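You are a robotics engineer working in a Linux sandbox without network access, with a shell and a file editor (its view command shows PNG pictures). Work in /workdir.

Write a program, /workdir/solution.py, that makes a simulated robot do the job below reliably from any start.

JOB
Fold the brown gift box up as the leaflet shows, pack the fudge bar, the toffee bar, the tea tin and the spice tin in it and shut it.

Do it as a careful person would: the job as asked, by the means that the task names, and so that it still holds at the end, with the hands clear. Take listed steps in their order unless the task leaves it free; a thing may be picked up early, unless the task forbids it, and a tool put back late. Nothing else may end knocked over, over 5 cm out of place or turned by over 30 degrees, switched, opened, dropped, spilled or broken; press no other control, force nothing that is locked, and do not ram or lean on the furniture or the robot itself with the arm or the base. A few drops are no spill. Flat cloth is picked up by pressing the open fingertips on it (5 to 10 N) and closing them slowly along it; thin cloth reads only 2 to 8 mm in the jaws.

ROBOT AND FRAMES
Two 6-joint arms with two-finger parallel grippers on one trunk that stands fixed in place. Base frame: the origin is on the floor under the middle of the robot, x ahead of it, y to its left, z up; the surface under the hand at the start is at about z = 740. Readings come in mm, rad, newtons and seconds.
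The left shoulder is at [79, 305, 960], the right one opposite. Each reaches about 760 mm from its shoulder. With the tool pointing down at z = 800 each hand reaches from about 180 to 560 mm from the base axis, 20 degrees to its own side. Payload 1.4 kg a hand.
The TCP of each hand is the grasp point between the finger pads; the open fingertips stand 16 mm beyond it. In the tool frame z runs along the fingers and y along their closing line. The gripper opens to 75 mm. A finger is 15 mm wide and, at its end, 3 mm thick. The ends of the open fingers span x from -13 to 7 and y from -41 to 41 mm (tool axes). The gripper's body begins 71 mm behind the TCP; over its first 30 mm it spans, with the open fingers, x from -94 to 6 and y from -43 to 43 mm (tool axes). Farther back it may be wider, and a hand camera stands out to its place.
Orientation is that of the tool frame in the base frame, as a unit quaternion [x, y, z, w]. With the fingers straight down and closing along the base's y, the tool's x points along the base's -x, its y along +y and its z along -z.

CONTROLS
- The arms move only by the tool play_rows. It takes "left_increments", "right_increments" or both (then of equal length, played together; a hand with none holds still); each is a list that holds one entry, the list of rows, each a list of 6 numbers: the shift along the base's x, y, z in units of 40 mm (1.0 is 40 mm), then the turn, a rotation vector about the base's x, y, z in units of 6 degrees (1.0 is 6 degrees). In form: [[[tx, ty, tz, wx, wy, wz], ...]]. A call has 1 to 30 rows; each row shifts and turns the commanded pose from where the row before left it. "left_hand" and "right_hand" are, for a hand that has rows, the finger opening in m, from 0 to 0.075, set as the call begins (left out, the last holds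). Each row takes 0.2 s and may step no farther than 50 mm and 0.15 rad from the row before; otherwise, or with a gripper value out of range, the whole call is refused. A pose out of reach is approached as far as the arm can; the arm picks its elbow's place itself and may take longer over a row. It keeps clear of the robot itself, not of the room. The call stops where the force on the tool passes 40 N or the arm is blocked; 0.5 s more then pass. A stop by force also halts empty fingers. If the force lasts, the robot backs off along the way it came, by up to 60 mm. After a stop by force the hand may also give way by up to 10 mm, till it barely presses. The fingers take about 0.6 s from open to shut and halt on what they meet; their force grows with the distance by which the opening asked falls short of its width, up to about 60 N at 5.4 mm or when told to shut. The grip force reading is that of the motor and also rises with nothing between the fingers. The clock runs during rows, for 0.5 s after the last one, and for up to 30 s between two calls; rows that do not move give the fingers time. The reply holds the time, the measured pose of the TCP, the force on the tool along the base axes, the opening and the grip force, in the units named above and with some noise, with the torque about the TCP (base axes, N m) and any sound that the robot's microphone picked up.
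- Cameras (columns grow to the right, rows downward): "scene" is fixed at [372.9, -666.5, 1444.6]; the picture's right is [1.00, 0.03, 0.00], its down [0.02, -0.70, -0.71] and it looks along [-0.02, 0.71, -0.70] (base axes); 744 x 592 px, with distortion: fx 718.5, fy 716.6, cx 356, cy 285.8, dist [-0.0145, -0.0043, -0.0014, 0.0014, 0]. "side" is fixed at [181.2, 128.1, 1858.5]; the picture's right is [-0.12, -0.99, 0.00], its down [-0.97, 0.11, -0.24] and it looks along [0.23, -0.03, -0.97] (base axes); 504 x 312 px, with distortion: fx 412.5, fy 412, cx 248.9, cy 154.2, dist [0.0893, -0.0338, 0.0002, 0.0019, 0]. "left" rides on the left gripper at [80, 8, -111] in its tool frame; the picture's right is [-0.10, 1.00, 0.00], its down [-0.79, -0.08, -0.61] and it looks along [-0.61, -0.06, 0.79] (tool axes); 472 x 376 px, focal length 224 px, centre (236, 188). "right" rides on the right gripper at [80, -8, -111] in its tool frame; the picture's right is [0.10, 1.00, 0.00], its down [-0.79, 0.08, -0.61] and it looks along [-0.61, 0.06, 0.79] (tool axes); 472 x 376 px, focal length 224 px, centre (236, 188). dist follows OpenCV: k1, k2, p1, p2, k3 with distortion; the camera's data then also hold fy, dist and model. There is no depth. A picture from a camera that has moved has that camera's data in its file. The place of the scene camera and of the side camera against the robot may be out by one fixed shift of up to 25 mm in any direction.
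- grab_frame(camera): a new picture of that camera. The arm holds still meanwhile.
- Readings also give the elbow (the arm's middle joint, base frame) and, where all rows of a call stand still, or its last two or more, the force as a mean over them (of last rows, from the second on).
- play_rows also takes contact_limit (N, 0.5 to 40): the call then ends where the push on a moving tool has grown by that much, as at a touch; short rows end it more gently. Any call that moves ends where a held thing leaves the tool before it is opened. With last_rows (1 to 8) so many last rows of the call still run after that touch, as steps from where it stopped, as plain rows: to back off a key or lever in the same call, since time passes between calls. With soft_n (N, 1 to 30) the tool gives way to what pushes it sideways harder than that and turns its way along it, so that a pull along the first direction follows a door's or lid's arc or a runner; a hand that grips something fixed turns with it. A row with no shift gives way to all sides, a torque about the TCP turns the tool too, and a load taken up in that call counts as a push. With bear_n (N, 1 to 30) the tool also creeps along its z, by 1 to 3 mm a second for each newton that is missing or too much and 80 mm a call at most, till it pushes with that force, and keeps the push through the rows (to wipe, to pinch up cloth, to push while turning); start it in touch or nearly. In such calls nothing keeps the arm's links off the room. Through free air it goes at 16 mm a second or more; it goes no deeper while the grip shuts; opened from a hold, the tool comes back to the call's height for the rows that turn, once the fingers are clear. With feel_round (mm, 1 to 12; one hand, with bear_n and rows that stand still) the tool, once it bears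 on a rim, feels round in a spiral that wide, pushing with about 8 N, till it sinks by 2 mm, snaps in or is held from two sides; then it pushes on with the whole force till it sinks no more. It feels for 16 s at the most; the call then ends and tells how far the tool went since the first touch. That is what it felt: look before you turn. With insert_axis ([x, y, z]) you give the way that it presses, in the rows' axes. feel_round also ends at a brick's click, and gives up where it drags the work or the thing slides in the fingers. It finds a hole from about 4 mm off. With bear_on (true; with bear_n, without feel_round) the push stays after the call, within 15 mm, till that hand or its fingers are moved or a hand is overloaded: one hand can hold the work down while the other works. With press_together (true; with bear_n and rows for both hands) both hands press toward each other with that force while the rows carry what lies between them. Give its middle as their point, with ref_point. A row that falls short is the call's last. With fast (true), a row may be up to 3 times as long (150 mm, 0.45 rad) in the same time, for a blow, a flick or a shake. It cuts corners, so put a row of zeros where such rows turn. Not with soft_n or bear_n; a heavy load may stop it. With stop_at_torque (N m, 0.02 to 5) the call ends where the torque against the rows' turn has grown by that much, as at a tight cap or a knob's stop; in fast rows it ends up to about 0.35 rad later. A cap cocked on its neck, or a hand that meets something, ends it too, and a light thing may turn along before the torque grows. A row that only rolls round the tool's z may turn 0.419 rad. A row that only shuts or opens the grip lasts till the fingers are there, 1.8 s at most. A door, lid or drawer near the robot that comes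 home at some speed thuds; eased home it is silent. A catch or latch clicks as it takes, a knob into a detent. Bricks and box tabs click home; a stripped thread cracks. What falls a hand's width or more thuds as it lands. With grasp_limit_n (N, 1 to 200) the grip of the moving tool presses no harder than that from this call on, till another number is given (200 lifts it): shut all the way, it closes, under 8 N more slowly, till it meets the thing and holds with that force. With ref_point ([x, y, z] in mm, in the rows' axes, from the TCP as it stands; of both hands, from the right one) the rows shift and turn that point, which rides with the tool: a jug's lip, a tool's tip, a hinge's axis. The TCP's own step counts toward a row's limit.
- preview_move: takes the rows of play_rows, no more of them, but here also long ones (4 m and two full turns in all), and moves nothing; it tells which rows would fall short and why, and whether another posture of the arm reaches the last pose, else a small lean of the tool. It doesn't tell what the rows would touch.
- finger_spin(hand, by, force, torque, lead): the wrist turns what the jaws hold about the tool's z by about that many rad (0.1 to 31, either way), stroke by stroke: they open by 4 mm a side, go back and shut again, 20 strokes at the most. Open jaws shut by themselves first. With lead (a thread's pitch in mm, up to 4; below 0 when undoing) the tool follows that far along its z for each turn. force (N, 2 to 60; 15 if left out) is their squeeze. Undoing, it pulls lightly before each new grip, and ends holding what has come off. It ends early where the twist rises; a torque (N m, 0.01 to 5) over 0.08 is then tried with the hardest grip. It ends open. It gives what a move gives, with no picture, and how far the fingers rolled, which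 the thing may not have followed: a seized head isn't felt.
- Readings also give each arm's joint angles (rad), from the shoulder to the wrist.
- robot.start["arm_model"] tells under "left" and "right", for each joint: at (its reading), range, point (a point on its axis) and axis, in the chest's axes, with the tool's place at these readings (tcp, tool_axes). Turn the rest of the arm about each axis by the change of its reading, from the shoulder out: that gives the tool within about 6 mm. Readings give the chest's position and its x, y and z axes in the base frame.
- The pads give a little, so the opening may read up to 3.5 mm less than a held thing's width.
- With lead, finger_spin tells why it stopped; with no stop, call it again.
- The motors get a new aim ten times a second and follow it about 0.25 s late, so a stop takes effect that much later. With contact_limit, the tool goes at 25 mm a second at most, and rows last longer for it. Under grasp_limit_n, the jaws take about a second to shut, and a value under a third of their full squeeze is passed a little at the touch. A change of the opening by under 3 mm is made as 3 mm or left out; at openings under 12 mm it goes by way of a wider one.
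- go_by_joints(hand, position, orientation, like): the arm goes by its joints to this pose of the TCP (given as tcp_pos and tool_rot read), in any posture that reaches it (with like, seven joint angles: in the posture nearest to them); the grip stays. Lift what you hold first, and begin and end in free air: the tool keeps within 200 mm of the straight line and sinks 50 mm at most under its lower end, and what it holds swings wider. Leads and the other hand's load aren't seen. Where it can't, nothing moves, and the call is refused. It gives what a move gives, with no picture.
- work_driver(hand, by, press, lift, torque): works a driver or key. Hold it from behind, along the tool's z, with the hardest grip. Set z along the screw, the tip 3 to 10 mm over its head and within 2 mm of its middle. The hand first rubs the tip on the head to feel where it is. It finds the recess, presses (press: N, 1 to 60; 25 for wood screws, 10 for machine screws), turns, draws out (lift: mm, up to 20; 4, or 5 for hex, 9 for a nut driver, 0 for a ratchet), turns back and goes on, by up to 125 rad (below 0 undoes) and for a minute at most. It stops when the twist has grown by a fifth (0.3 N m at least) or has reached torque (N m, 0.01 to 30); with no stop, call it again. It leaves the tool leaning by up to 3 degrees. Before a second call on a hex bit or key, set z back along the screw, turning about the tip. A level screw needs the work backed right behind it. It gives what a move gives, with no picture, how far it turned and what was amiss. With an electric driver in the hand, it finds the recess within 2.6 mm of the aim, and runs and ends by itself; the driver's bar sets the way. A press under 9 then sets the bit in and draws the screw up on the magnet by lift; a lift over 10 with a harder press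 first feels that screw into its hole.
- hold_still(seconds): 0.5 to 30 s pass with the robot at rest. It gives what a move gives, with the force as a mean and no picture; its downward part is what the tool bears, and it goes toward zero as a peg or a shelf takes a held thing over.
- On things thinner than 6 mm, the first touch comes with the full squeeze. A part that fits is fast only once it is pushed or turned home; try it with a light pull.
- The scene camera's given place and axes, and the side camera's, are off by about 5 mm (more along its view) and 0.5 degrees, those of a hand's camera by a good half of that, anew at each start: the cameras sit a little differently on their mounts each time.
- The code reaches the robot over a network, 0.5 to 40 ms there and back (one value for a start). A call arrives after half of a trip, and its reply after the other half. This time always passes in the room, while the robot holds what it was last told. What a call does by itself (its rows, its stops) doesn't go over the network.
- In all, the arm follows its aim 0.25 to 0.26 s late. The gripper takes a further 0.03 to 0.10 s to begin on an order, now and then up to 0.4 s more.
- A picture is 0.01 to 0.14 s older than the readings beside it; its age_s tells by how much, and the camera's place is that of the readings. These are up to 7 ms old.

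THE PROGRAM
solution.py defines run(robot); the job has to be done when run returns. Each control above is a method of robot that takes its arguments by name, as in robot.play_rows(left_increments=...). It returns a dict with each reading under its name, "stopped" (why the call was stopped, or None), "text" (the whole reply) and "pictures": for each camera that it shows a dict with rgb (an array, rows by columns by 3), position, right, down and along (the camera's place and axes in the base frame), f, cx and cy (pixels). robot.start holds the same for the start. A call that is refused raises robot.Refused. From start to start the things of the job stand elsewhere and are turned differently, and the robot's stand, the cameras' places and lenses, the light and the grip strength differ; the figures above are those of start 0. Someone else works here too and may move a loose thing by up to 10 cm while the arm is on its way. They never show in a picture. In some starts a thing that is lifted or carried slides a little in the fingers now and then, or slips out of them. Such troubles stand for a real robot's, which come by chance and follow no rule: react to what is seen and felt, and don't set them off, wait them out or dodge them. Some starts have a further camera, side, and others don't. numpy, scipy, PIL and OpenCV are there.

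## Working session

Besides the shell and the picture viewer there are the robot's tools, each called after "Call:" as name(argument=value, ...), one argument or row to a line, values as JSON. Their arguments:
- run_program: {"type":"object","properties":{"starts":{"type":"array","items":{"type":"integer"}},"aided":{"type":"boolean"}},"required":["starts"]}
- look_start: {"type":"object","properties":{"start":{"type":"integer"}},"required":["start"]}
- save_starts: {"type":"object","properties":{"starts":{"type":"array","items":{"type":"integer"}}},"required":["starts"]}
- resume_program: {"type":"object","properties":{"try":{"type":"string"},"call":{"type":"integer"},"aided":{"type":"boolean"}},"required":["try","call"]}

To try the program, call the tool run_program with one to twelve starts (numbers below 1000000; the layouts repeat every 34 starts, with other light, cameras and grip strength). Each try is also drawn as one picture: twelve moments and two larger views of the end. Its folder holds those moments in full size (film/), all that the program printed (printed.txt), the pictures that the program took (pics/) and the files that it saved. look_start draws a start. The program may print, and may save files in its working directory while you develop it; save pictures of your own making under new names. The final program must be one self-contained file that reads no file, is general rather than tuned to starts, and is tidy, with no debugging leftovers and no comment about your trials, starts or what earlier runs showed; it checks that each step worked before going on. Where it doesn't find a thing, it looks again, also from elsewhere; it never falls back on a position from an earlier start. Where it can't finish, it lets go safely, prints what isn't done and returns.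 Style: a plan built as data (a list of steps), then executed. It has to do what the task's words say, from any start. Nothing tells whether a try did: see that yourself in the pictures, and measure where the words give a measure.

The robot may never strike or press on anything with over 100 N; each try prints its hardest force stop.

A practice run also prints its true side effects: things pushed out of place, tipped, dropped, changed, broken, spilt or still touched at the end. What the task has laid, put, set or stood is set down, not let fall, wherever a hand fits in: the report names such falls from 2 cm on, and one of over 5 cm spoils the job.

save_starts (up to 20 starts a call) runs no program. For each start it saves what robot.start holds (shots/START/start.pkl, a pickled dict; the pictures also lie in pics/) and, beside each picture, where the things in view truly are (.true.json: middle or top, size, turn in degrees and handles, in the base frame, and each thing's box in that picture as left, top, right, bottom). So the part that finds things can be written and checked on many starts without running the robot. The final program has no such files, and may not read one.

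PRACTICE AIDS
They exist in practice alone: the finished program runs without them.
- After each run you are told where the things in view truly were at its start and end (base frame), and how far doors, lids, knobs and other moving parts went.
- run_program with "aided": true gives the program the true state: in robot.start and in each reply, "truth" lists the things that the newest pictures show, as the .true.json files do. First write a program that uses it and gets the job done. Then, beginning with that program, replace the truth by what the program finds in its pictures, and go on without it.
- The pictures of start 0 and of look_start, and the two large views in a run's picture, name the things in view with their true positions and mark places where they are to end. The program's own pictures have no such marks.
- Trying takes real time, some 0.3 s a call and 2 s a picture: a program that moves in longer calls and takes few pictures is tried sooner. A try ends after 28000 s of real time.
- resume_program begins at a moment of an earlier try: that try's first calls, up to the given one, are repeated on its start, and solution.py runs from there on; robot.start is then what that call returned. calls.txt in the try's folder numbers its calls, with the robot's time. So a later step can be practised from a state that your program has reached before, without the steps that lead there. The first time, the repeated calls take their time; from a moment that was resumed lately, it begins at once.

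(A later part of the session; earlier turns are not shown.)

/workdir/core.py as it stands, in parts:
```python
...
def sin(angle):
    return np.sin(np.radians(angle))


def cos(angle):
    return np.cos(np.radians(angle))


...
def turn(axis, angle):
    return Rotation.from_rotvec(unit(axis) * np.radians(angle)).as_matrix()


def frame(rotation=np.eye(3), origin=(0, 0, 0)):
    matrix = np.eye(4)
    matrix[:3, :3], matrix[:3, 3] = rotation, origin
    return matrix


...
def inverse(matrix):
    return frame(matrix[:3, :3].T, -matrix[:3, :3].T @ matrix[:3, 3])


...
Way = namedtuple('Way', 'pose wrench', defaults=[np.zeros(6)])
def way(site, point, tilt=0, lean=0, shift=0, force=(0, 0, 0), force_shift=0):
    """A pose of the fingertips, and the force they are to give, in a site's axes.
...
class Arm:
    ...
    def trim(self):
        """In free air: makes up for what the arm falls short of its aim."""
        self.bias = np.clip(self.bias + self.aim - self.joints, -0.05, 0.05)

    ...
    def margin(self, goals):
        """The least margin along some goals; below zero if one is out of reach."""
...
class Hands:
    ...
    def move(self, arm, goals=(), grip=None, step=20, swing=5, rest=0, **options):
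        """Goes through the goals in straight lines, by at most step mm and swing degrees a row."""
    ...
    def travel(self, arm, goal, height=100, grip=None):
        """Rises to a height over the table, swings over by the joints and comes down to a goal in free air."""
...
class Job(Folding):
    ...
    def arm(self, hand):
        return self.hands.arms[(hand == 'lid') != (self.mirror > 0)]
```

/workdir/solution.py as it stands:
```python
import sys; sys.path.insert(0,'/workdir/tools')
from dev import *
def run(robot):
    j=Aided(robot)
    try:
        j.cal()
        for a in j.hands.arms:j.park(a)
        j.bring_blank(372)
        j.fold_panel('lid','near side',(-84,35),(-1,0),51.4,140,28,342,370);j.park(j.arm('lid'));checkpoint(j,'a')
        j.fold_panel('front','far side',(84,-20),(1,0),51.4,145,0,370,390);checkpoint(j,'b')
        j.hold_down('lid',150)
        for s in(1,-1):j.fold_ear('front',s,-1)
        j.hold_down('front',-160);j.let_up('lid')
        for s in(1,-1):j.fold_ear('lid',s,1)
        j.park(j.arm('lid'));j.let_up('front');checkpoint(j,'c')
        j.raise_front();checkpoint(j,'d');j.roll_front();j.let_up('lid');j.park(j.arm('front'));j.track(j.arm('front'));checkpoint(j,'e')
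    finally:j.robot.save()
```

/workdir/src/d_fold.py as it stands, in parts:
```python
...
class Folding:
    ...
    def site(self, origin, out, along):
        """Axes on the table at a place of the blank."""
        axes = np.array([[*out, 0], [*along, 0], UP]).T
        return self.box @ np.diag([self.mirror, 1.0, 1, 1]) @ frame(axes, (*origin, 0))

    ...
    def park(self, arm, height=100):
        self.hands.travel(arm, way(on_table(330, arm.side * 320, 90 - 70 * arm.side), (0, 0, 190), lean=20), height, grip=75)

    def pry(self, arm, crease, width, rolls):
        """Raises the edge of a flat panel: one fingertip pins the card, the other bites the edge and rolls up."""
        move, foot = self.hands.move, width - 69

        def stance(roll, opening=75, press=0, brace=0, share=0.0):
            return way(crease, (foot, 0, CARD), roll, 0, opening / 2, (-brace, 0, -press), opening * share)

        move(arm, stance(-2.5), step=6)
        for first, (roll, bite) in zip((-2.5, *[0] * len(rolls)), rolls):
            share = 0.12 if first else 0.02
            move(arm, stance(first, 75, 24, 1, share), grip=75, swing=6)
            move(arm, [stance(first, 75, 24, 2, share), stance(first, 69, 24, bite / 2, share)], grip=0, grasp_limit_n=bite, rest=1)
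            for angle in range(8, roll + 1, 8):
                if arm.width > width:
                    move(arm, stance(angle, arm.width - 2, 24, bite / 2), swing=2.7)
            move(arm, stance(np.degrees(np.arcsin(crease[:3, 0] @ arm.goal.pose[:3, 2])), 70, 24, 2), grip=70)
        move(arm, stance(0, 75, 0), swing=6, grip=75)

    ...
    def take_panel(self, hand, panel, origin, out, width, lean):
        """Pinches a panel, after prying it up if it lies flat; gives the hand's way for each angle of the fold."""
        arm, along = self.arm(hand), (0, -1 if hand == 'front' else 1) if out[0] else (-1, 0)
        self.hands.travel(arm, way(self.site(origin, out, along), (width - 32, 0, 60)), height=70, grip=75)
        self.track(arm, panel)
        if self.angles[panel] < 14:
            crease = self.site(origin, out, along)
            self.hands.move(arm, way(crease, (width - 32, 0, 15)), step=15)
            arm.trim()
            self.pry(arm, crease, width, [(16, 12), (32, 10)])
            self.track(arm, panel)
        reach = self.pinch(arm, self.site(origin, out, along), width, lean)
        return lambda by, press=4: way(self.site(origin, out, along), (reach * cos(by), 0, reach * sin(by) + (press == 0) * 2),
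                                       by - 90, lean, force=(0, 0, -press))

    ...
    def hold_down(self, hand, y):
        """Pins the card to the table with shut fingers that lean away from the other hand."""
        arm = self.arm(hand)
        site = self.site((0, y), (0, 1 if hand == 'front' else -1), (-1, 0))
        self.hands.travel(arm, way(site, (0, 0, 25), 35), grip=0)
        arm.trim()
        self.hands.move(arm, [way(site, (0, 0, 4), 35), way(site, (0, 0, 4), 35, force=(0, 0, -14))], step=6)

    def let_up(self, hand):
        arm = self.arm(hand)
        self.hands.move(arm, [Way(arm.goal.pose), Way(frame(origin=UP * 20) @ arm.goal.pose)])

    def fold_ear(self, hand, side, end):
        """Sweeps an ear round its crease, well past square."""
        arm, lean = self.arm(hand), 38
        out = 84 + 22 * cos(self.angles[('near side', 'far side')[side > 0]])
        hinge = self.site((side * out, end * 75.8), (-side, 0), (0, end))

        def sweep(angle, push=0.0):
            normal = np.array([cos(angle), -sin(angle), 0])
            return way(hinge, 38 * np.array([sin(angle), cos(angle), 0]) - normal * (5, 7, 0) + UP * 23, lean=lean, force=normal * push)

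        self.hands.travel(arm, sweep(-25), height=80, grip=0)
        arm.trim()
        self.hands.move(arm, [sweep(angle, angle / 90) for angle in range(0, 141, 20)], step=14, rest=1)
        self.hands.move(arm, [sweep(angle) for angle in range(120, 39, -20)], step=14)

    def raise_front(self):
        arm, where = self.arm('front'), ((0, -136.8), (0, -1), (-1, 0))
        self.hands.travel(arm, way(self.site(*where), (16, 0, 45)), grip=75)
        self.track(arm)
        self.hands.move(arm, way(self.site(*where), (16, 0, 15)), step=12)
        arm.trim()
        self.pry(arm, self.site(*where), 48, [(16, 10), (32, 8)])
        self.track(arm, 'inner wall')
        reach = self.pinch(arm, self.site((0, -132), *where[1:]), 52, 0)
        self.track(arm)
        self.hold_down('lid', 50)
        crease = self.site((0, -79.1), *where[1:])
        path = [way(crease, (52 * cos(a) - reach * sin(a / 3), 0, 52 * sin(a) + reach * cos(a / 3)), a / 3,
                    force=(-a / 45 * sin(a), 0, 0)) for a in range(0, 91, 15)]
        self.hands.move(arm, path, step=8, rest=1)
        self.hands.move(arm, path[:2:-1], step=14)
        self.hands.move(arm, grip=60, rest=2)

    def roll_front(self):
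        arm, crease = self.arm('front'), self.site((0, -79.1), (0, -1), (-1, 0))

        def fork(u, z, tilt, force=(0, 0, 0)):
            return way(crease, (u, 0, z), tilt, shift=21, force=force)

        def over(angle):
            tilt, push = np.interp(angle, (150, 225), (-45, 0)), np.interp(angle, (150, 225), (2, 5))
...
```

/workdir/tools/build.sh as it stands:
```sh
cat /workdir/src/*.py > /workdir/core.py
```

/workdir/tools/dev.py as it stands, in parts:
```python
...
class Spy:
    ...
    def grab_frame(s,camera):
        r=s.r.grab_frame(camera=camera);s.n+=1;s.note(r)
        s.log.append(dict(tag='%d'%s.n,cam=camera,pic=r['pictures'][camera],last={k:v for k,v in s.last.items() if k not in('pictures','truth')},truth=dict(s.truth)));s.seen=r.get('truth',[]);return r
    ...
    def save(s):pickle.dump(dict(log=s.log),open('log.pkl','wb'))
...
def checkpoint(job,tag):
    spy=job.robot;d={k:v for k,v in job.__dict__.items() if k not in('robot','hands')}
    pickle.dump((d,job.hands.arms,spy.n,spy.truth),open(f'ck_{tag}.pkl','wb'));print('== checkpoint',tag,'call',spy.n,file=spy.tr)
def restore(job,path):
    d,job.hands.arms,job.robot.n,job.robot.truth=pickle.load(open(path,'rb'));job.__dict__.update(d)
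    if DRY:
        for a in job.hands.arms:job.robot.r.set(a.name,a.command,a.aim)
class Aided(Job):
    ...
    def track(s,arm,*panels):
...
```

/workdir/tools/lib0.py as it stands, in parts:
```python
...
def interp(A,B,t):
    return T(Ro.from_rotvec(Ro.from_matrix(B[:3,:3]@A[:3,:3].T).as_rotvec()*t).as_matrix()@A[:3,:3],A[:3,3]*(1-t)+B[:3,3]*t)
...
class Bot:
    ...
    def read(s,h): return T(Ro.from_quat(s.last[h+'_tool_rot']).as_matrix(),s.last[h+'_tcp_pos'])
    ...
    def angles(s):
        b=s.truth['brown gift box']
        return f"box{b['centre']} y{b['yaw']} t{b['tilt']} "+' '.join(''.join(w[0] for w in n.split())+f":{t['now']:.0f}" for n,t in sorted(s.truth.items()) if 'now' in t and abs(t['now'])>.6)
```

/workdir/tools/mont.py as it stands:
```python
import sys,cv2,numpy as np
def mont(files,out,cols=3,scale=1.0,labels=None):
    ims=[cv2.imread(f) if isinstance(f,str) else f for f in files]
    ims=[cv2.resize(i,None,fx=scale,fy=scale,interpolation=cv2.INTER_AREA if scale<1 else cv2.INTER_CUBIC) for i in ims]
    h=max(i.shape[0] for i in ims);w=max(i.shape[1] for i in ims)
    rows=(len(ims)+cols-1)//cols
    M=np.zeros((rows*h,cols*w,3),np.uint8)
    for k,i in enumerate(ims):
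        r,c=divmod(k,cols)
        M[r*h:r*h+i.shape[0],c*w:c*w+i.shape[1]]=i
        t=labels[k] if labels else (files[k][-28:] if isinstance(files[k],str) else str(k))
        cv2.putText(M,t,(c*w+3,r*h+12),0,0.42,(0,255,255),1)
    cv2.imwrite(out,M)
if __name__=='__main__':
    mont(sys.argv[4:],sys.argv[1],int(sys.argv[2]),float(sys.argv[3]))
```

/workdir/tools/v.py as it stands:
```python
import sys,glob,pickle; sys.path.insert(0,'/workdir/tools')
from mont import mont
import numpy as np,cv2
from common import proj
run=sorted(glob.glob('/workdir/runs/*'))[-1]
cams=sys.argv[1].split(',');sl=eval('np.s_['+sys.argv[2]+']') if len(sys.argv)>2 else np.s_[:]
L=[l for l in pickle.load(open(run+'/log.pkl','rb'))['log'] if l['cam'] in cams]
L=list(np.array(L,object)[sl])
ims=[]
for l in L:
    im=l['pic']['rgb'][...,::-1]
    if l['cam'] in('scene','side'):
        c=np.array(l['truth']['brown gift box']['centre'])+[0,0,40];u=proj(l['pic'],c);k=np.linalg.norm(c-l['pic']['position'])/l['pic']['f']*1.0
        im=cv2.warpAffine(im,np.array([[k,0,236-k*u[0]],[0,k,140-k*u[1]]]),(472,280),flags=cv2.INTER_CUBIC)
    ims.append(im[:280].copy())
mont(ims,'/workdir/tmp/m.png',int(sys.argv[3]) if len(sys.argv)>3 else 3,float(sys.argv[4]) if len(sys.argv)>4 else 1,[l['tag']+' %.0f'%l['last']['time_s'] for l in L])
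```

```bash
cd /workdir; python - <<'E'
s=open('src/d_fold.py').read()
s=s.replace("""                if arm.width > width:
                    move(arm, stance(angle, arm.width - 2, 24, bite / 2), swing=2.7)""","""                goal = stance(angle, arm.width - 2, 24, bite / 2)
                if arm.width > width and arm.margin([goal]) > 3:
                    move(arm, goal, swing=2.7)""")
s=s.replace("""        if self.angles[panel] < 14:
            crease""","""        for attempt in range(3):
            if self.angles[panel] > 15:
                break
            crease""").replace("[(16, 12), (32, 10)])","[(16, 12), (32, 10)][attempt > 0:])")
open('src/d_fold.py','w').write(s)
E
sh tools/build.sh; python tools/dry.py 13 2>&1 | tail -30
```

```text
WARN raise_fro:417 arms 35 right j5 j5
WARN raise_fro:418 arms 35 right j5 j5
time 180
```

Call:
run_program(
  starts=[13],
  aided=true,
)

```text
start 13: the program crashed; ended at 182 s after 145 calls; force stops 0; side effects: none; picture: runs/027_start13/film.png
truly, at the start (base frame, mm): brown gift box middle [456.0, 40.0, 741.0], turned -44.0 degrees; fudge bar middle [650.0, 379.0, 751.0], turned 25.0 degrees; brown gift box inside top [457.0, 41.0, 743.0], turned -44.0 degrees; toffee bar middle [365.0, -286.0, 751.0], turned 74.0 degrees; tea tin middle [437.0, 303.0, 751.0], turned -140.0 degrees; spice tin middle [550.0, -225.0, 751.0], turned 171.0 degrees; brown gift box inner wall middle [343.0, -77.0, 741.0], turned to -0.0 degrees (shut 90.0, open 0.0); brown gift box wall top middle [363.0, -57.0, 741.0], turned to -0.0 degrees (shut 90.0, open 0.0); brown gift box front wall middle [383.0, -36.0, 741.0], turned to -0.0 degrees (shut 90.0, open 0.0); brown gift box right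 front ear middle [462.0, -112.0, 741.0], turned to -0.0 degrees (shut 90.0, open 0.0); brown gift box left front ear middle [304.0, 40.0, 741.0], turned to -0.0 degrees (shut 90.0, open 0.0); brown gift box left side middle [377.0, 116.0, 741.0], turned to -0.0 degrees (shut 90.0, open 0.0); brown gift box right side middle [535.0, -36.0, 741.0], turned to -0.0 degrees (shut 90.0, open 0.0); brown gift box left back ear middle [449.0, 191.0, 741.0], turned to 0.0 degrees (shut 90.0, open 0.0); brown gift box back wall middle [528.0, 115.0, 741.0], turned to -0.0 degrees (shut 90.0, open 0.0); brown gift box left lid wing middle [528.0, 258.0, 741.0], turned to 0.0 degrees (shut 90.0, open 0.0)
truly, at the end (base frame, mm): brown gift box middle [398.0, -97.0, 742.0], turned 5.0 degrees; fudge bar middle [650.0, 379.0, 751.0], turned 25.0 degrees; brown gift box inside top [397.0, -95.0, 743.0], turned 5.0 degrees; toffee bar middle [364.0, -325.0, 751.0], turned 92.0 degrees; tea tin middle [434.0, 304.0, 751.0], turned -145.0 degrees; spice tin middle [550.0, -225.0, 751.0], turned 171.0 degrees; brown gift box wall top middle [409.0, -230.0, 742.0], turned to 0.4 degrees (shut 90.0, open 0.0); brown gift box front wall middle [407.0, -201.0, 742.0], turned to -0.0 degrees (shut 90.0, open 0.0); brown gift box inner wall middle [411.0, -258.0, 742.0], turned to -0.2 degrees (shut 90.0, open 0.0); brown gift box right front ear middle [469.0, -176.0, 774.0], turned to 71.7 degrees (shut 90.0, open 0.0); brown gift box left front ear middle [316.0, -209.0, 766.0], turned to 6.1 degrees (shut 90.0, open 0.0); brown gift box right side middle [488.0, -89.0, 766.0], turned to 73.8 degrees (shut 90.0, open 0.0); brown gift box left side middle [304.0, -105.0, 765.0], turned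 to 66.6 degrees (shut 90.0, open 0.0); brown gift box right back ear middle [455.0, -7.0, 774.0], turned to 72.5 degrees (shut 90.0, open 0.0); brown gift box left back ear middle [320.0, -16.0, 775.0], turned to 66.9 degrees (shut 90.0, open 0.0); brown gift box back wall middle [389.0, 7.0, 742.0], turned to -0.0 degrees (shut 90.0, open 0.0)
truly, parts that move: brown gift box inner wall turns from 90 (shut) to 0 (open) degrees: -0 at the start, -0.2 to 11.2 on the way, -0.2 at the end; brown gift box wall top turns from 90 (shut) to 0 (open) degrees: -0 at the start, -0 to 11.3 on the way, 0.4 at the end; brown gift box front wall turns from 90 (shut) to 0 (open) degrees: -0 at the start, -1.5 to 1 on the way, -0 at the end; brown gift box right front ear turns from 90 (shut) to 0 (open) degrees: -0 at the start, -6.9 to 142 on the way, 71.7 at the end; brown gift box left front ear turns from 90 (shut) to 0 (open) degrees: -0 at the start, -2.4 to 10 on the way, 6.1 at the end; brown gift box left side turns from 90 (shut) to 0 (open) degrees: -0 at the start, -0 to 135.7 on the way, 66.6 at the end; brown gift box right side turns from 90 (shut) to 0 (open) degrees: -0 at the start, -0 to 141.1 on the way, 73.8 at the end; brown gift box left back ear turns from 90 (shut) to 0 (open) degrees: 0 at the start, -2.3 to 134.1 on the way, 66.9 at the end
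Traceback (most recent call last):
  File "solution.py", line 16, in run
    j.raise_front();checkpoint(j,'d');j.roll_front();j.let_up('lid');j.park(j.arm('front'));j.track(j.arm('front'));checkpoint(j,'e')
    ~~~~~~~~~~~~~^^
  File "/workdir/core.py", line 411, in raise_front
    reach = self.pinch(arm, self.site((0, -132), *where[1:]), 52, 0)
  File "/workdir/core.py", line 336, in pinch
    raise Trouble('the panel is not between the fingers')
core.Trouble: the panel is not between the fingers
```

```bash
cd /workdir; cat > tools/t.sh <<'E'
#!/bin/sh
# trace of the last run: t.sh from to
d=$(ls -d /workdir/runs/* | tail -1); sed -n "${1:-1},${2:-999}p" $d/trace.txt | sed -e 's/<take_pane//; s/<fold_pane//'
E
sh tools/t.sh 5 | head -120
```

```text
8 t12 take_pane:348<bring_bla l e-2,0,0 F0,0,1 w75 
9 t13 pry:314 l e0,1,0 F0,-2,4 w75 
10 t14 pry:317 l e-4,0,-4 F-3,1,25 w75 
11 t15 pry:318 l e-3,-2,-3 F-7,6,22 w66 B:(454,41,741,-44,0)
12 t17 pry:322 l e-3,-1,-3 F-5,3,22 w65 ls:15
13 t18 pry:322 l e0,-4,-5 F0,2,19 w55 ls:6
14 t19 pry:323 l e-3,-1,-3 F2,-2,18 w70 
15 t20 pry:317 l e-5,3,-3 F-1,-1,20 w74 
16 t21 pry:318 l e-3,-2,-3 F-6,3,21 w65 ls:9
17 t22 pry:322 l e-4,-1,-3 F-5,4,22 w64 ls:20
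18 t24 pry:322 l e-5,-1,-3 F-3,4,20 w61 ls:30
19 t26 pry:322 l e-6,0,-4 F-4,5,18 w58 ls:40
20 t26 pry:323 l e-6,1,-3 F3,-4,17 w69 ls:15
21 t28 pry:324 l e-1,3,1 F3,-3,-1 w75 
   look 
25 t28 take_pane:348<bring_bla l e0,1,0 F1,-1,-2 w75 
26 t30 pry:314 l e0,0,0 F-1,-2,3 w75 
27 t31 pry:317 l e-5,1,-5 F0,-3,23 w74 
28 t32 pry:318 l e-3,-3,-3 F-7,4,23 w64 
29 t34 pry:322 l e-5,-2,-3 F-3,3,20 w58 ls:30
30 t36 pry:322 l e-7,0,-3 F-4,4,21 w55 ls:40
31 t37 pry:322 l e-8,1,-4 F-4,5,19 w52 ls:48
32 t38 pry:323 l e-7,2,-3 F2,-2,19 w69 ls:20
33 t39 pry:324 l e-1,1,1 F3,-3,-1 w75 B:(456,40,742,-44,0)
   look 
37 t40 pinch:329 l e1,-2,-2 F3,-2,-1 w75 
38 t41 pinch:331 l e0,-1,2 F-1,0,2 w75 
39 t43 pinch:332 l e6,-5,21 F-4,2,10 w2 B:(464,36,741,-44,0) ls:88
40 t44 pinch:334 l e5,-4,2 F-1,0,1 w2 
41 t48 bring_bla:359 l e1,2,3 F-4,8,2 w2 B:(375,-92,743,1,1)
42 t49 bring_bla:360 l e-1,1,2 F-1,4,2 w74 B:(387,-93,742,-2,0) ls:50
43 t50 travel:282 l e-3,1,-1 F1,-1,0 w74 
   look 
47 t52 pinch:329 l e-1,1,1 F2,-4,-2 w74 
48 t53 pinch:331 l e0,1,1 F-2,1,3 w74 
49 t55 pinch:332 l e2,-2,2 F-2,3,0 w2 B:(388,-96,748,-2,3) ls:87
50 t56 pinch:334 l e1,0,-1 F-1,2,0 w2 B:(387,-94,747,-2,3) rs:2
51 t57 fold_pane:366 l e6,0,1 F2,-2,-2 w2 B:(349,-97,748,1,3)
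52 t60 fold_pane:367 l e6,1,-6 F-4,3,4 w2 B:(357,-103,742,-2,0) lbe:-2 lfe:-2 ls:136
   look 
56 t63 fold_pane:372 l e1,-1,0 F-4,3,1 w2 B:(370,-102,749,0,3) ls:87
57 t64 fold_pane:373 l e1,-1,1 F-2,2,1 w40 B:(370,-102,742,0,0) ls:73
58 t68 travel:282<park l e-2,1,2 F2,-1,0 w75 
== checkpoint a call 58
59 t71 travel:282 r e-5,0,-2 F-2,0,1 w75 
   look 
63 t72 take_pane:348 r e-3,1,-1 F-3,0,2 w75 
64 t73 pry:314 r e1,-1,2 F-4,-3,1 w75 
65 t74 pry:317 r e0,1,-3 F-2,0,20 w75 
66 t76 pry:318 r e-2,2,-4 F7,2,19 w66 B:(372,-102,741,0,0)
67 t77 pry:322 r e-2,2,-4 F7,0,19 w66 rs:15
68 t79 pry:322 r e-3,2,-5 F7,0,21 w65 rs:26
69 t79 pry:323 r e0,2,-4 F-1,0,23 w69 rs:6
70 t80 pry:317 r e4,1,-3 F-2,0,21 w75 
71 t82 pry:318 r e0,4,-3 F6,1,22 w66 rs:8
72 t83 pry:322 r e-1,2,-4 F6,1,20 w64 rs:19
73 t84 pry:322 r e-1,2,-5 F6,0,20 w60 rs:26
74 t86 pry:322 r e-7,2,-9 F2,0,20 w39 B:(368,-101,741,0,0) rs:12
75 t87 pry:323 r e3,2,-4 F-1,1,22 w69 
76 t89 pry:324 r e3,-1,2 F-6,-2,0 w75 
   look 
80 t89 take_pane:348 r e-3,-4,-3 F7,4,-2 w75 
81 t91 pry:314 r e4,3,4 F-7,-4,1 w75 
82 t92 pry:317 r e3,5,-3 F-2,0,17 w75 
83 t93 pry:318 r e1,7,-3 F4,0,18 w65 
84 t94 pry:322 r e0,6,-4 F4,0,20 w61 rs:26
85 t96 pry:322 r e0,6,-4 F6,1,18 w58 rs:35
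86 t97 pry:322 r e1,7,-5 F8,0,17 w54 rs:44
87 t99 pry:322 r e2,8,-5 F7,-1,14 w46 B:(361,-100,741,-1,0) rs:46
88 t100 pry:323 r e4,8,-3 F2,0,13 w69 B:(359,-99,741,-1,0) rs:20
89 t102 pry:324 r e3,3,3 F-5,-2,0 w75 
   look 
93 t103 pinch:329 r e3,2,0 F-3,-2,0 w75 
94 t103 pinch:331 r e3,2,2 F1,1,1 w75 
95 t105 pinch:332 r e0,2,23 F2,4,9 w2 B:(357,-99,741,-1,0) rs:90
96 t106 pinch:334 r e-3,2,3 F-3,-2,1 w2 B:(355,-99,742,-1,1) rs:88
97 t107 fold_pane:366 r e-3,0,3 F-7,-3,2 w2 B:(364,-101,745,0,3) rs:86
98 t110 fold_pane:367 r e0,3,2 F-2,0,6 w3 B:(366,-101,742,0,0) rbe:-7 rfe:-7 rs:141
   look 
102 t113 fold_pane:372 r e-2,2,3 F-7,-3,0 w2 B:(386,-98,745,0,2) rbe:-1 rfe:-1 rs:87
103 t114 fold_pane:373 r e-2,2,3 F-4,-1,0 w40 B:(386,-98,742,0,0) rs:74
== checkpoint b call 103
104 t118 travel:282<hold_down l e1,1,-1 F0,1,2 w0 
105 t120 hold_down:382 l e-3,4,-6 F-4,1,13 w0 
106 t122 travel:282<fold_ear r e1,-2,3 F0,0,1 w0 
107 t124 fold_ear:400 r e6,3,4 F-3,-1,1 w0 rfe:142 rs:65
108 t126 fold_ear:401 r e0,2,0 F-5,1,2 w0 rfe:72
109 t128 travel:282<fold_ear r e-1,2,2 F0,-2,2 w0 
110 t131 fold_ear:400 r e-19,-10,-9 F2,-2,-2 w0 B:(391,-97,742,2,0) fw:-2 lfe:10 ls:106
111 t132 fold_ear:401 r e-3,2,-3 F2,0,-1 w0 B:(400,-98,742,5,0) fw:0 lfe:8
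112 t137 travel:282<hold_down r e2,-2,-5 F-1,0,2 w0 lfe:6
113 t138 hold_down:382 r e-1,-4,-5 F1,0,12 w0 
114 t140 let_up:386 l e-5,0,0 F-2,1,-1 w0 
115 t144 travel:282<fold_ear l e5,-1,7 F-1,1,2 w0 rbe:1 rs:60
116 t146 fold_ear:400 l e1,2,-3 F-5,3,1 w0 B:(395,-98,742,6,0) rbe:144 rs:73
117 t148 fold_ear:401 l e-7,2,-5 F-4,1,1 w0 rbe:73 rs:71
118 t151 travel:282<fold_ear l e-6,3,-6 F0,2,3 w0 ls:73
119 t153 fold_ear:400 l e-3,-2,1 F-1,3,2 w0 lbe:134 ls:67
120 t155 fold_ear:401 l e0,1,0 F3,-2,-2 w0 lbe:67
121 t158 travel:282<park l e-2,2,1 F0,0,-1 w75 
122 t159 let_up:386 r e-3,-1,-1 F0,-1,-3 w0 
== checkpoint c call 122
123 t162 travel:282<raise_fro r e-2,0,0 F0,-1,2 w75 
   look 
127 t163 raise_fro:407 r e1,0,1 F-6,-2,2 w75 
128 t164 pry:314<raise_fro r e-2,0,0 F1,1,5 w75 
129 t165 pry:317<raise_fro r e-2,-1,-4 F1,2,23 w75 
130 t166 pry:318<raise_fro r e-3,1,-4 F2,-3,22 w70 B:(395,-100,742,6,0)
131 t168 pry:322<raise_fro r e-2,1,-4 F0,-6,20 w69 iw:6 rfe:78 wt:7
132 t170 pry:322<raise_fro r e-3,0,-4 F0,-6,18 w61 B:(396,-98,742,6,0) iw:11 rfe:82 wt:11
133 t171 pry:323<raise_fro r e-2,-4,-2 F-1,-4,19 w69 iw:0 rs:74 wt:0
134 t172 pry:317<raise_fro r e-3,-7,-3 F3,0,18 w75 rfe:72
135 t173 pry:318<raise_fro r e-4,-1,-4 F1,-4,18 w61 B:(398,-97,742,5,0)
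136 t175 pry:322<raise_fro r e-4,4,-5 F-1,-4,20 w38 
137 t176 pry:323<raise_fro r e-3,-6,-2 F2,0,18 w69 
138 t177 pry:324<raise_fro r e-4,-3,0 F5,0,1 w75 
   look 
142 t178 pinch:329<raise_fro r e-6,0,-4 F0,1,0 w75 
143 t179 pinch:331<raise_fro r e-3,0,0 F-1,1,1 w75 
144 t181 pinch:332<raise_fro r e2,1,4 F0,-1,-2 w0 
```

View /workdir/runs/027_start13/film.png

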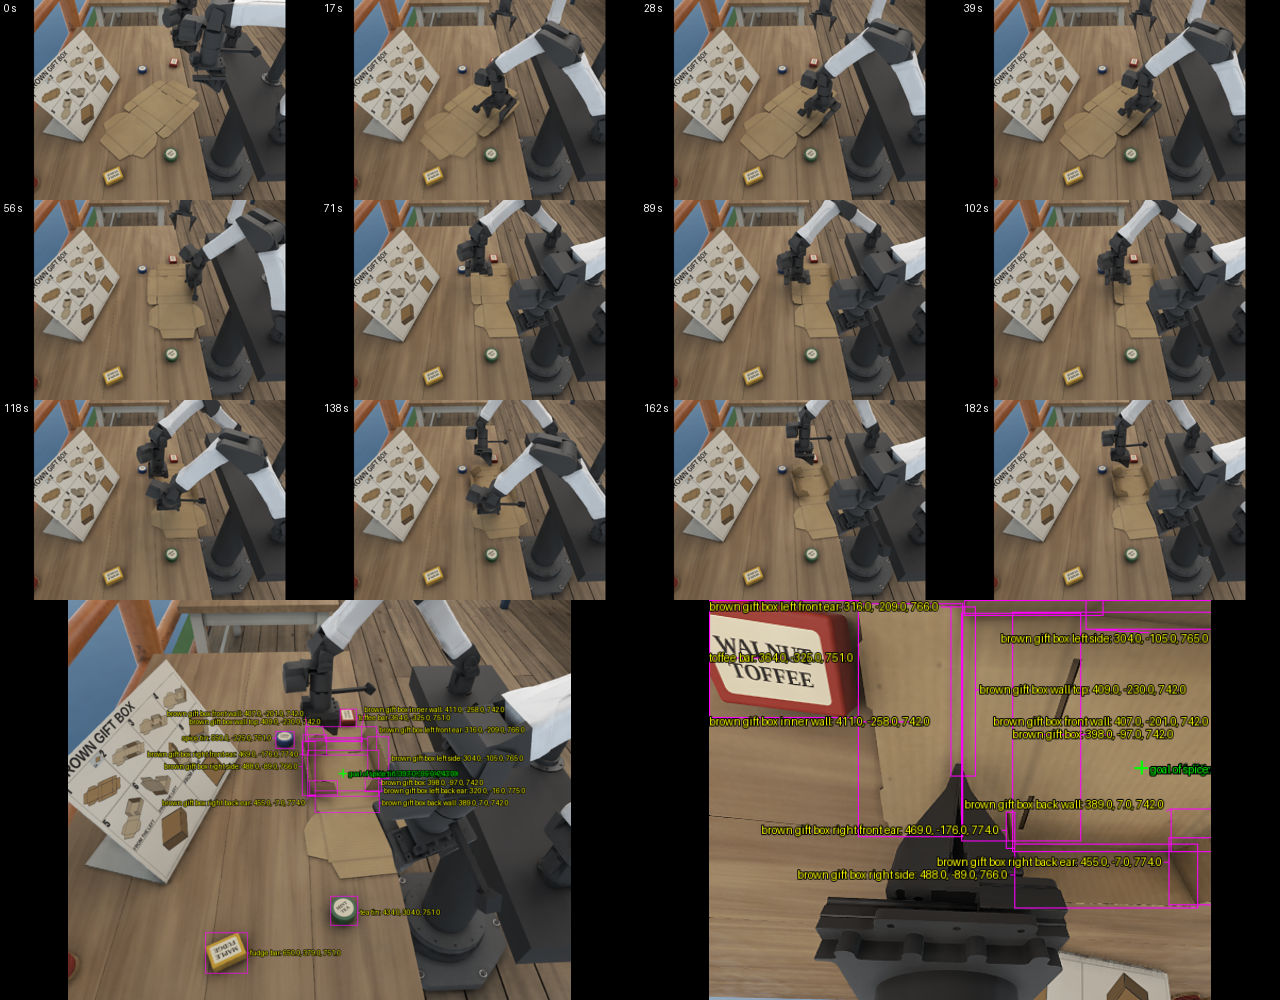

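```bash
cd /workdir
cat > solution.py <<'E'
import sys; sys.path.insert(0,'/workdir/tools')
from dev import *
def run(robot):
    j=Aided(robot)
    try:
        restore(j,'/workdir/runs/027_start13/ck_b.pkl')
        j.hold_down('lid',150)
        mv=j.hands.move
        def slow(arm,goals=(),**k):
            if isinstance(goals,list) and k.get('step')==14:
                for g in goals:mv(arm,g,**k);j.robot.grab_frame(arm.name)
            else:mv(arm,goals,**k)
        j.hands.move=slow
        for s in(-1,):j.fold_ear('front',s,-1)
    finally:j.robot.save()
E
python tools/dry.py 13 2>&1 | tail
```

```text
time 19
```

Call:
resume_program(
  try="027_start13",
  call=103,
  aided=true,
)

```text
start 13: the program ran to its end; ended at 134 s after 29 calls; force stops 0; side effects: giftbox lid is still touched; giftbox left front ear is still touched; picture: runs/028_start13/film.png
truly, at the start (base frame, mm): brown gift box middle [456.0, 40.0, 741.0], turned -44.0 degrees; fudge bar middle [650.0, 379.0, 751.0], turned 25.0 degrees; brown gift box inside top [457.0, 41.0, 743.0], turned -44.0 degrees; toffee bar middle [365.0, -286.0, 751.0], turned 74.0 degrees; tea tin middle [437.0, 303.0, 751.0], turned -140.0 degrees; spice tin middle [550.0, -225.0, 751.0], turned 171.0 degrees; brown gift box inner wall middle [343.0, -77.0, 741.0], turned to -0.0 degrees (shut 90.0, open 0.0); brown gift box wall top middle [363.0, -57.0, 741.0], turned to -0.0 degrees (shut 90.0, open 0.0); brown gift box front wall middle [383.0, -36.0, 741.0], turned to -0.0 degrees (shut 90.0, open 0.0); brown gift box right front ear middle [462.0, -112.0, 741.0], turned to -0.0 degrees (shut 90.0, open 0.0); brown gift box left front ear middle [304.0, 40.0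, 741.0], turned to -0.0 degrees (shut 90.0, open 0.0); brown gift box left side middle [377.0, 116.0, 741.0], turned to -0.0 degrees (shut 90.0, open 0.0); brown gift box right side middle [535.0, -36.0, 741.0], turned to -0.0 degrees (shut 90.0, open 0.0); brown gift box left back ear middle [449.0, 191.0, 741.0], turned to 0.0 degrees (shut 90.0, open 0.0); brown gift box back wall middle [528.0, 115.0, 741.0], turned to -0.0 degrees (shut 90.0, open 0.0); brown gift box left lid wing middle [528.0, 258.0, 741.0], turned to 0.0 degrees (shut 90.0, open 0.0)
truly, at the end (base frame, mm): brown gift box middle [399.0, -99.0, 742.0], turned 5.0 degrees; fudge bar middle [650.0, 379.0, 751.0], turned 25.0 degrees; brown gift box inside top [399.0, -97.0, 743.0], turned 5.0 degrees; toffee bar middle [364.0, -325.0, 751.0], turned 92.0 degrees; tea tin middle [434.0, 304.0, 751.0], turned -145.0 degrees; spice tin middle [550.0, -225.0, 751.0], turned 171.0 degrees; brown gift box left front ear middle [326.0, -209.0, 768.0], turned to 11.6 degrees (shut 90.0, open 0.0); brown gift box lid middle [383.0, 105.0, 741.0], turned to 0.0 degrees (shut 90.0, open 0.0); brown gift box back wall middle [391.0, 6.0, 741.0], turned to 0.0 degrees (shut 90.0, open 0.0); brown gift box front wall middle [408.0, -203.0, 742.0], turned to -0.1 degrees (shut 90.0, open 0.0); brown gift box wall top middle [410.0, -232.0, 742.0], turned to 1.0 degrees (shut 90.0, open 0.0); brown gift box right back ear middle [483.0, 13.0, 766.0], turned to -0.9 degrees (shut 90.0, open 0.0); brown gift box left back ear middle [304.0, -2.0, 767.0], turned to -1.3 degrees (shut 90.0, open 0.0); brown gift box right lid wing middle [482.0, 116.0, 742.0], turned to 0.2 degrees (shut 90.0, open 0.0);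 brown gift box left side middle [312.0, -105.0, 767.0], turned to 82.4 degrees (shut 90.0, open 0.0); brown gift box left lid wing middle [284.0, 100.0, 741.0], turned to 0.0 degrees (shut 90.0, open 0.0)
truly, parts that move: brown gift box inner wall turns from 90 (shut) to 0 (open) degrees: -0 at the start, -0 to 1.4 on the way, 1.3 at the end; brown gift box wall top turns from 90 (shut) to 0 (open) degrees: -0 at the start, -0 to 2.6 on the way, 1 at the end; brown gift box front wall turns from 90 (shut) to 0 (open) degrees: -0 at the start, -5.3 to 1 on the way, -0.1 at the end; brown gift box right front ear turns from 90 (shut) to 0 (open) degrees: -0 at the start, -6.9 to 1.2 on the way, -1 at the end; brown gift box left front ear turns from 90 (shut) to 0 (open) degrees: -0 at the start, -2.4 to 26.6 on the way, 11.6 at the end; brown gift box left side turns from 90 (shut) to 0 (open) degrees: -0 at the start, -0 to 135.7 on the way, 82.4 at the end; brown gift box right side turns from 90 (shut) to 0 (open) degrees: -0 at the start, -0 to 141.1 on the way, 73.4 at the end; brown gift box left back ear turns from 90 (shut) to 0 (open) degrees: 0 at the start, -2.3 to 0 on the way, -1.3 at the end
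```

```bash
cd /workdir; sh tools/t.sh; python tools/v.py right 0:9 3 0.9
```

```text
104 t118 travel:282<hold_down l e0,1,-1 F1,0,2 w0 B:(386,-98,742,0,0) ls:72 rs:74
105 t120 hold_down:382 l e-2,4,-6 F0,0,13 w0 
106 t122 slow:12<travel r e2,-1,1 F0,1,2 w0 
107 t123 slow:11<fold_ear r e-5,2,0 F-3,2,2 w0 lfe:7
109 t124 slow:11<fold_ear r e-6,2,0 F-4,2,0 w0 lfe:11
111 t125 slow:11<fold_ear r e-8,1,-1 F-2,-1,0 w0 lfe:19
113 t126 slow:11<fold_ear r e-13,-3,-2 F-4,-4,2 w0 fw:-3 lfe:27 wt:2
115 t127 slow:11<fold_ear r e-21,-7,-5 F-5,-4,3 w0 ls:102
117 t128 slow:11<fold_ear r e-26,-12,-6 F-5,-4,4 w0 fw:-5 lfe:25 ls:104
119 t129 slow:11<fold_ear r e-27,-13,-7 F1,-5,0 w0 B:(388,-97,742,1,0) fw:-2 lfe:12
121 t130 slow:11<fold_ear r e-22,-6,-6 F-1,-2,0 w0 ls:106
123 t131 slow:11<fold_ear r e-19,0,-3 F-7,-1,3 w0 B:(394,-98,742,3,0)
125 t131 slow:11<fold_ear r e-15,4,-1 F-2,1,-1 w0 B:(398,-98,742,4,0) ls:102
127 t132 slow:11<fold_ear r e-12,5,0 F1,0,-1 w0 fw:0 ls:100
129 t133 slow:11<fold_ear r e-8,6,0 F2,1,-2 w0 ls:93
131 t134 slow:11<fold_ear r e-4,4,1 F1,1,-1 w0 ls:82
```

View /workdir/tmp/m.png

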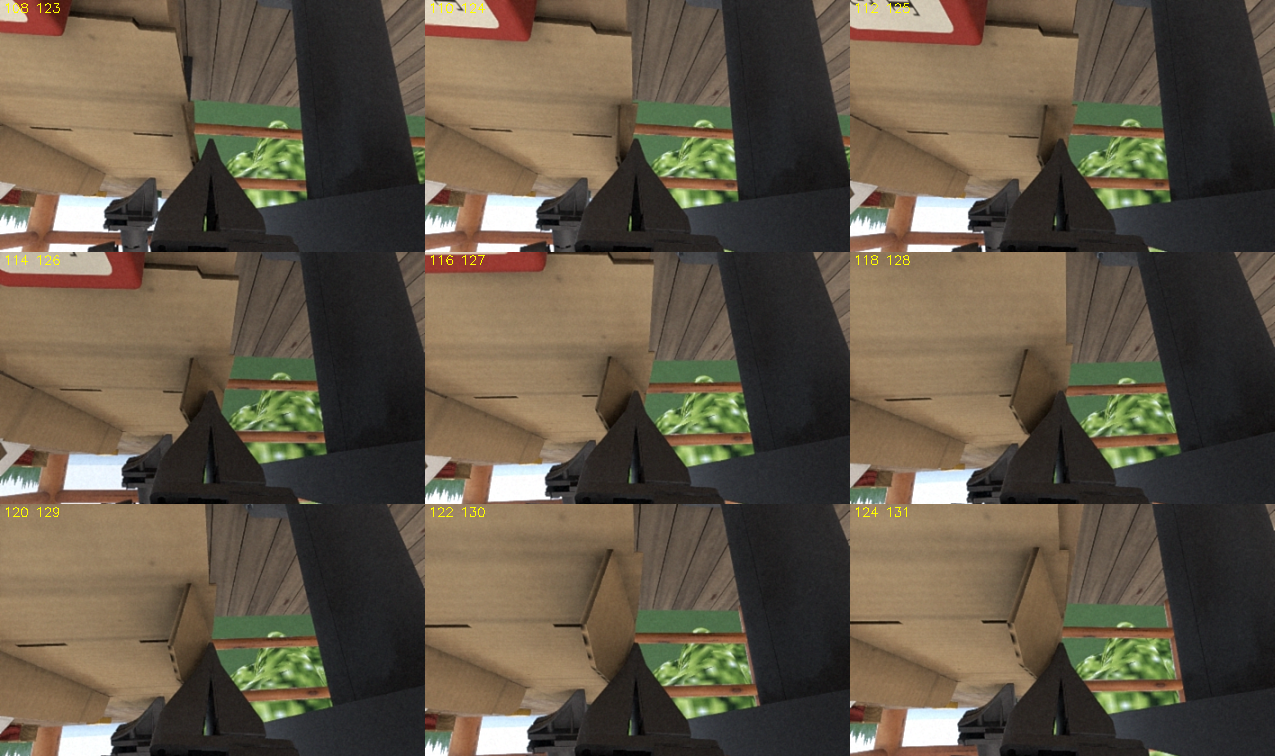

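```bash
cd /workdir
python - <<'E'
s=open('src/d_fold.py').read()
a=s.index("    def fold_ear(")
s=s[:a]+'''    def fold_ear(self, hand, side, end):
        """Sweeps an ear round its crease, well past square. It is pushed low and far out, so that the side stays put."""
        arm = self.arm(hand)
        hinge = self.site((side * 89, end * 75.8), (-side, 0), (0, end))

        def sweep(angle, tilt, push=0.0):
            radius, inward, height = (np.interp(angle, (0, 40, 90, 140), v) for v in ((45, 46, 43, 40), (0, 4, 0, -2), (18, 20, 23, 23)))
            normal = np.array([cos(angle), -sin(angle), 0])
            point = (radius * sin(angle) + inward - 5 * cos(angle), radius * cos(angle) + np.interp(angle, (0, 30), (3, 7)), height)
            return way(hinge, point, np.interp(angle, (50, 130), (tilt, 0)), 36, force=normal * push)

        tilt = next((t for t in range(28, 0, -4) if arm.margin([sweep(-25, t)]) > 4), 0)
        self.hands.travel(arm, sweep(-25, tilt), height=80, grip=0)
        arm.trim()
        self.hands.move(arm, [sweep(angle, tilt, 0.4 + angle / 90) for angle in range(0, 141, 20)], step=14, rest=1)
        self.hands.move(arm, [sweep(angle, 0) for angle in range(120, 39, -20)], step=14)

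    def lift_front(self):
        """Tips the blank onto its front wall, which the table then bends up far enough for a finger to get under it."""
        arm, bent = self.arm('front'), self.take_panel('front', 'near side', (-84, -25), (-1, 0), 51.4, -5)
        crease, held = self.site((0, -79.1), (0, -1), (-1, 0)), bent(88, 3)
        path = [Way(crease @ frame(turn((0, 1, 0), angle)) @ inverse(crease) @ held.pose, held.wrench) for angle in range(0, 61, 15)]
        self.hands.move(arm, path, swing=7.5, rest=1)
        self.track(arm)
        self.hands.move(arm, path[-2::-1], swing=7.5)
        self.hands.move(arm, grip=40, rest=2)

    def roll_front(self):
        arm = self.arm('front')
        self.hands.travel(arm, way(self.site((0, -79.1), (0, -1), (-1, 0)), (110, 0, 70), -30), height=80, grip=0)
        self.track(arm, 'front wall')
        self.hold_down('lid', 50)
        crease = self.site((0, -79.1), (0, -1), (-1, 0))

        def scoop(angle):
            push = angle / 45
            return way(crease, (82 * cos(angle), 0, 82 * sin(angle)), -45, force=(-push * sin(angle), 0, push * cos(angle)))

        def fork(u, z, tilt, force=(0, 0, 0)):
            return way(crease, (u, 0, z), tilt, shift=21, force=force)

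        def over(angle):
            tilt, push = np.interp(angle, (150, 225), (-45, 0)), np.interp(angle, (150, 225), (2, 5))
            return fork(-5 + 34 * cos(angle), 57 + 34 * sin(angle), tilt, (-push * sin(angle), 0, push * cos(angle)))

        self.hands.move(arm, [way(crease, (125, 0, 50), -45), way(crease, (112, 0, 14), -45)])
        arm.trim()
        for angle in range(10, 71, 20):
            self.hands.move(arm, scoop(angle), step=12)
        self.hands.move(arm, fork(0, 78, -45, (-2, 0, 0)), step=12, grip=42)
        self.track(arm)
        for angle in range(150, 226, 15):
            self.hands.move(arm, over(angle), step=6, swing=4)
            self.robot.grab_frame(arm.name)
        self.hands.move(arm, way(crease, (-4, 0, 22)), grip=0, grasp_limit_n=30, step=5, rest=3)
        self.track(arm)
        self.hands.move(arm, grip=40, rest=2)
'''
open('src/d_fold.py','w').write(s)
E
cat > solution.py <<'E'
import sys; sys.path.insert(0,'/workdir/tools')
from dev import *
def run(robot):
    j=Aided(robot)
    try:
        restore(j,'/workdir/runs/027_start13/ck_b.pkl')
        j.hold_down('lid',150)
        for s in(1,-1):j.fold_ear('front',s,-1)
        j.hold_down('front',-160);j.let_up('lid')
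        for s in(1,-1):j.fold_ear('lid',s,1)
        j.park(j.arm('lid'));j.let_up('front');checkpoint(j,'c')
        j.lift_front();checkpoint(j,'d');j.roll_front();j.let_up('lid');j.park(j.arm('front'));j.track(j.arm('front'));checkpoint(j,'e')
    finally:j.robot.save()
E
sh tools/build.sh; python tools/dry.py 13 2>&1 | tail
```

```text
WARN travel:282<fold_ear joint 3 right J4
WARN travel:282<fold_ear chest 26 left body
time 96
```

Call:
resume_program(
  try="027_start13",
  call=103,
  aided=true,
)

```text
start 13: the program crashed; ended at 186 s after 37 calls; force stops 0; side effects: giftbox left side is still touched; picture: runs/029_start13/film.png
truly, at the start (base frame, mm): brown gift box middle [456.0, 40.0, 741.0], turned -44.0 degrees; fudge bar middle [650.0, 379.0, 751.0], turned 25.0 degrees; brown gift box inside top [457.0, 41.0, 743.0], turned -44.0 degrees; toffee bar middle [365.0, -286.0, 751.0], turned 74.0 degrees; tea tin middle [437.0, 303.0, 751.0], turned -140.0 degrees; spice tin middle [550.0, -225.0, 751.0], turned 171.0 degrees; brown gift box inner wall middle [343.0, -77.0, 741.0], turned to -0.0 degrees (shut 90.0, open 0.0); brown gift box wall top middle [363.0, -57.0, 741.0], turned to -0.0 degrees (shut 90.0, open 0.0); brown gift box front wall middle [383.0, -36.0, 741.0], turned to -0.0 degrees (shut 90.0, open 0.0); brown gift box right front ear middle [462.0, -112.0, 741.0], turned to -0.0 degrees (shut 90.0, open 0.0); brown gift box left front ear middle [304.0, 40.0, 741.0], turned to -0.0 degrees (shut 90.0, open 0.0); brown gift box left side middle [377.0, 116.0, 741.0], turned to -0.0 degrees (shut 90.0, open 0.0); brown gift box right side middle [535.0, -36.0, 741.0], turned to -0.0 degrees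 (shut 90.0, open 0.0); brown gift box left back ear middle [449.0, 191.0, 741.0], turned to 0.0 degrees (shut 90.0, open 0.0); brown gift box back wall middle [528.0, 115.0, 741.0], turned to -0.0 degrees (shut 90.0, open 0.0); brown gift box left lid wing middle [528.0, 258.0, 741.0], turned to 0.0 degrees (shut 90.0, open 0.0)
truly, at the end (base frame, mm): brown gift box middle [441.0, -407.0, 783.0], turned -86.0 degrees; fudge bar middle [650.0, 379.0, 751.0], turned 25.0 degrees; brown gift box inside top [443.0, -408.0, 785.0], turned -86.0 degrees; toffee bar middle [356.0, -342.0, 751.0], turned 76.0 degrees; tea tin middle [434.0, 304.0, 751.0], turned -145.0 degrees; spice tin middle [600.0, -296.0, 751.0], turned -111.0 degrees; brown gift box left side middle [435.0, -339.0, 836.0], turned to 92.7 degrees (shut 90.0, open 0.0); brown gift box left front ear middle [349.0, -367.0, 818.0], turned to 65.8 degrees (shut 90.0, open 0.0); brown gift box left back ear middle [522.0, -360.0, 833.0], turned to 67.9 degrees (shut 90.0, open 0.0); brown gift box front wall middle [337.0, -411.0, 774.0], turned to -1.1 degrees (shut 90.0, open 0.0); brown gift box wall top middle [308.0, -412.0, 771.0], turned to 1.1 degrees (shut 90.0, open 0.0); brown gift box back wall middle [546.0, -403.0, 791.0], turned to -1.8 degrees (shut 90.0, open 0.0); brown gift box inner wall middle [280.0, -413.0, 770.0], turned to 1.2 degrees (shut 90.0, open 0.0); brown gift box right front ear middle [358.0, -488.0, 784.0], turned to 70.5 degrees (shut 90.0, open 0.0); brown gift box right side middle [446.0, -504.0, 771.0], turned to 64.5 degrees (shut 90.0, open 0.0); brown gift box right back ear middle [528.0, -482.0, 797.0], turned to 71.3 degrees (shut 90.0, open 0.0)
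truly, parts that move: brown gift box inner wall turns from 90 (shut) to 0 (open) degrees: -0 at the start, -0 to 1.4 on the way, 1.2 at the end; brown gift box wall top turns from 90 (shut) to 0 (open) degrees: -0 at the start, -0.1 to 3.1 on the way, 1.1 at the end; brown gift box front wall turns from 90 (shut) to 0 (open) degrees: -0 at the start, -1.1 to 54.4 on the way, -1.1 at the end; brown gift box right front ear turns from 90 (shut) to 0 (open) degrees: -0 at the start, -1 to 140.9 on the way, 70.5 at the end; brown gift box left front ear turns from 90 (shut) to 0 (open) degrees: -0 at the start, -1.2 to 132.9 on the way, 65.8 at the end; brown gift box left side turns from 90 (shut) to 0 (open) degrees: -0 at the start, -0 to 92.7 on the way, 92.7 at the end; brown gift box right side turns from 90 (shut) to 0 (open) degrees: -0 at the start, -0 to 73.5 on the way, 64.5 at the end; brown gift box left back ear turns from 90 (shut) to 0 (open) degrees: 0 at the start, -1.3 to 135.9 on the way, 67.9 at the end
Traceback (most recent call last):
  File "solution.py", line 12, in run
    j.lift_front();checkpoint(j,'d');j.roll_front();j.let_up('lid');j.park(j.arm('front'));j.track(j.arm('front'));checkpoint(j,'e')
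                                     ~~~~~~~~~~~~^^
  File "/workdir/core.py", line 419, in roll_front
    self.hold_down('lid', 50)
    ~~~~~~~~~~~~~~^^^^^^^^^^^
  File "/workdir/core.py", line 380, in hold_down
    self.hands.travel(arm, way(site, (0, 0, 25), 35), grip=0)
    ~~~~~~~~~~~~~~~~~^^^^^^^^^^^^^^^^^^^^^^^^^^^^^^^^^^^^^^^^
  File "/workdir/core.py", line 279, in travel
    raise Trouble(f'the {arm.name} hand cannot reach')
core.Trouble: the left hand cannot reach
```

```bash
cd /workdir; sh tools/t.sh
```

```text
104 t118 travel:282<hold_down l e0,1,-1 F0,1,2 w0 B:(386,-98,742,0,0) ls:72 rs:74
105 t120 hold_down:382 l e-3,4,-6 F-1,0,13 w0 
106 t122 travel:282<fold_ear r e3,-1,5 F-9,0,1 w0 
107 t126 fold_ear:402 r e2,1,-3 F0,-1,-1 w0 rfe:141 rs:67
108 t128 fold_ear:403 r e0,0,-3 F-3,1,0 w0 rfe:72
109 t131 travel:282<fold_ear r e-3,-1,-5 F3,-1,0 w0 
110 t134 fold_ear:402 r e-2,5,5 F-2,-1,0 w0 lfe:133 ls:67
111 t137 fold_ear:403 r e2,2,5 F2,0,-2 w0 lfe:67
112 t141 travel:282<hold_down r e5,-1,5 F1,0,2 w0 
113 t142 hold_down:382 r e-1,-3,-5 F-1,1,12 w0 
114 t144 let_up:386 l e-4,0,0 F-1,1,-3 w0 
115 t148 travel:282<fold_ear l e1,-2,5 F6,-2,1 w0 
116 t152 fold_ear:402 l e5,-1,5 F-2,1,2 w0 rbe:143 rs:64
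117 t154 fold_ear:403 l e-3,4,-1 F-2,-1,0 w0 rbe:72
118 t157 travel:282<fold_ear l e-5,7,-3 F1,1,3 w0 
119 t160 fold_ear:402 l e-4,-3,4 F-2,3,1 w0 lbe:136
120 t162 fold_ear:403 l e1,2,2 F2,-4,-1 w0 lbe:68
121 t166 travel:282<park l e-1,4,3 F0,-1,-2 w75 
122 t167 let_up:386 r e-4,0,-2 F1,-1,-3 w0 
== checkpoint c call 122
123 t171 travel:282 r e-1,-1,0 F2,1,2 w75 
   look 
127 t172 pinch:329 r e-1,0,1 F-2,-4,2 w75 
128 t173 pinch:331 r e0,0,1 F0,0,3 w75 
129 t175 pinch:332 r e2,-2,-1 F-3,-1,1 w2 B:(387,-98,747,0,3) ls:86
130 t176 pinch:334 r e2,0,-5 F-2,-2,2 w2 B:(386,-97,745,0,2) ls:88
131 t179 lift_fron:410 r e7,-6,-6 F1,0,3 w2 B:(391,-142,812,5,58) bw:-2 fw:54 lfe:82 ls:83 wt:3
   look 
135 t181 lift_fron:412 r e-3,-2,-2 F-2,-3,1 w2 B:(383,-101,743,0,1) bw:0 fw:20 lfe:76 ls:87 wt:1
136 t182 lift_fron:413 r e-3,-1,-2 F-1,-2,1 w40 lfe:67 ls:73
== checkpoint d call 136
137 t186 travel:282<roll_fron r e0,-7,13 F4,2,10 w3 B:(441,-407,783,-86,21) bw:-2 fw:-1 ls:93 rfe:70
   look 
```

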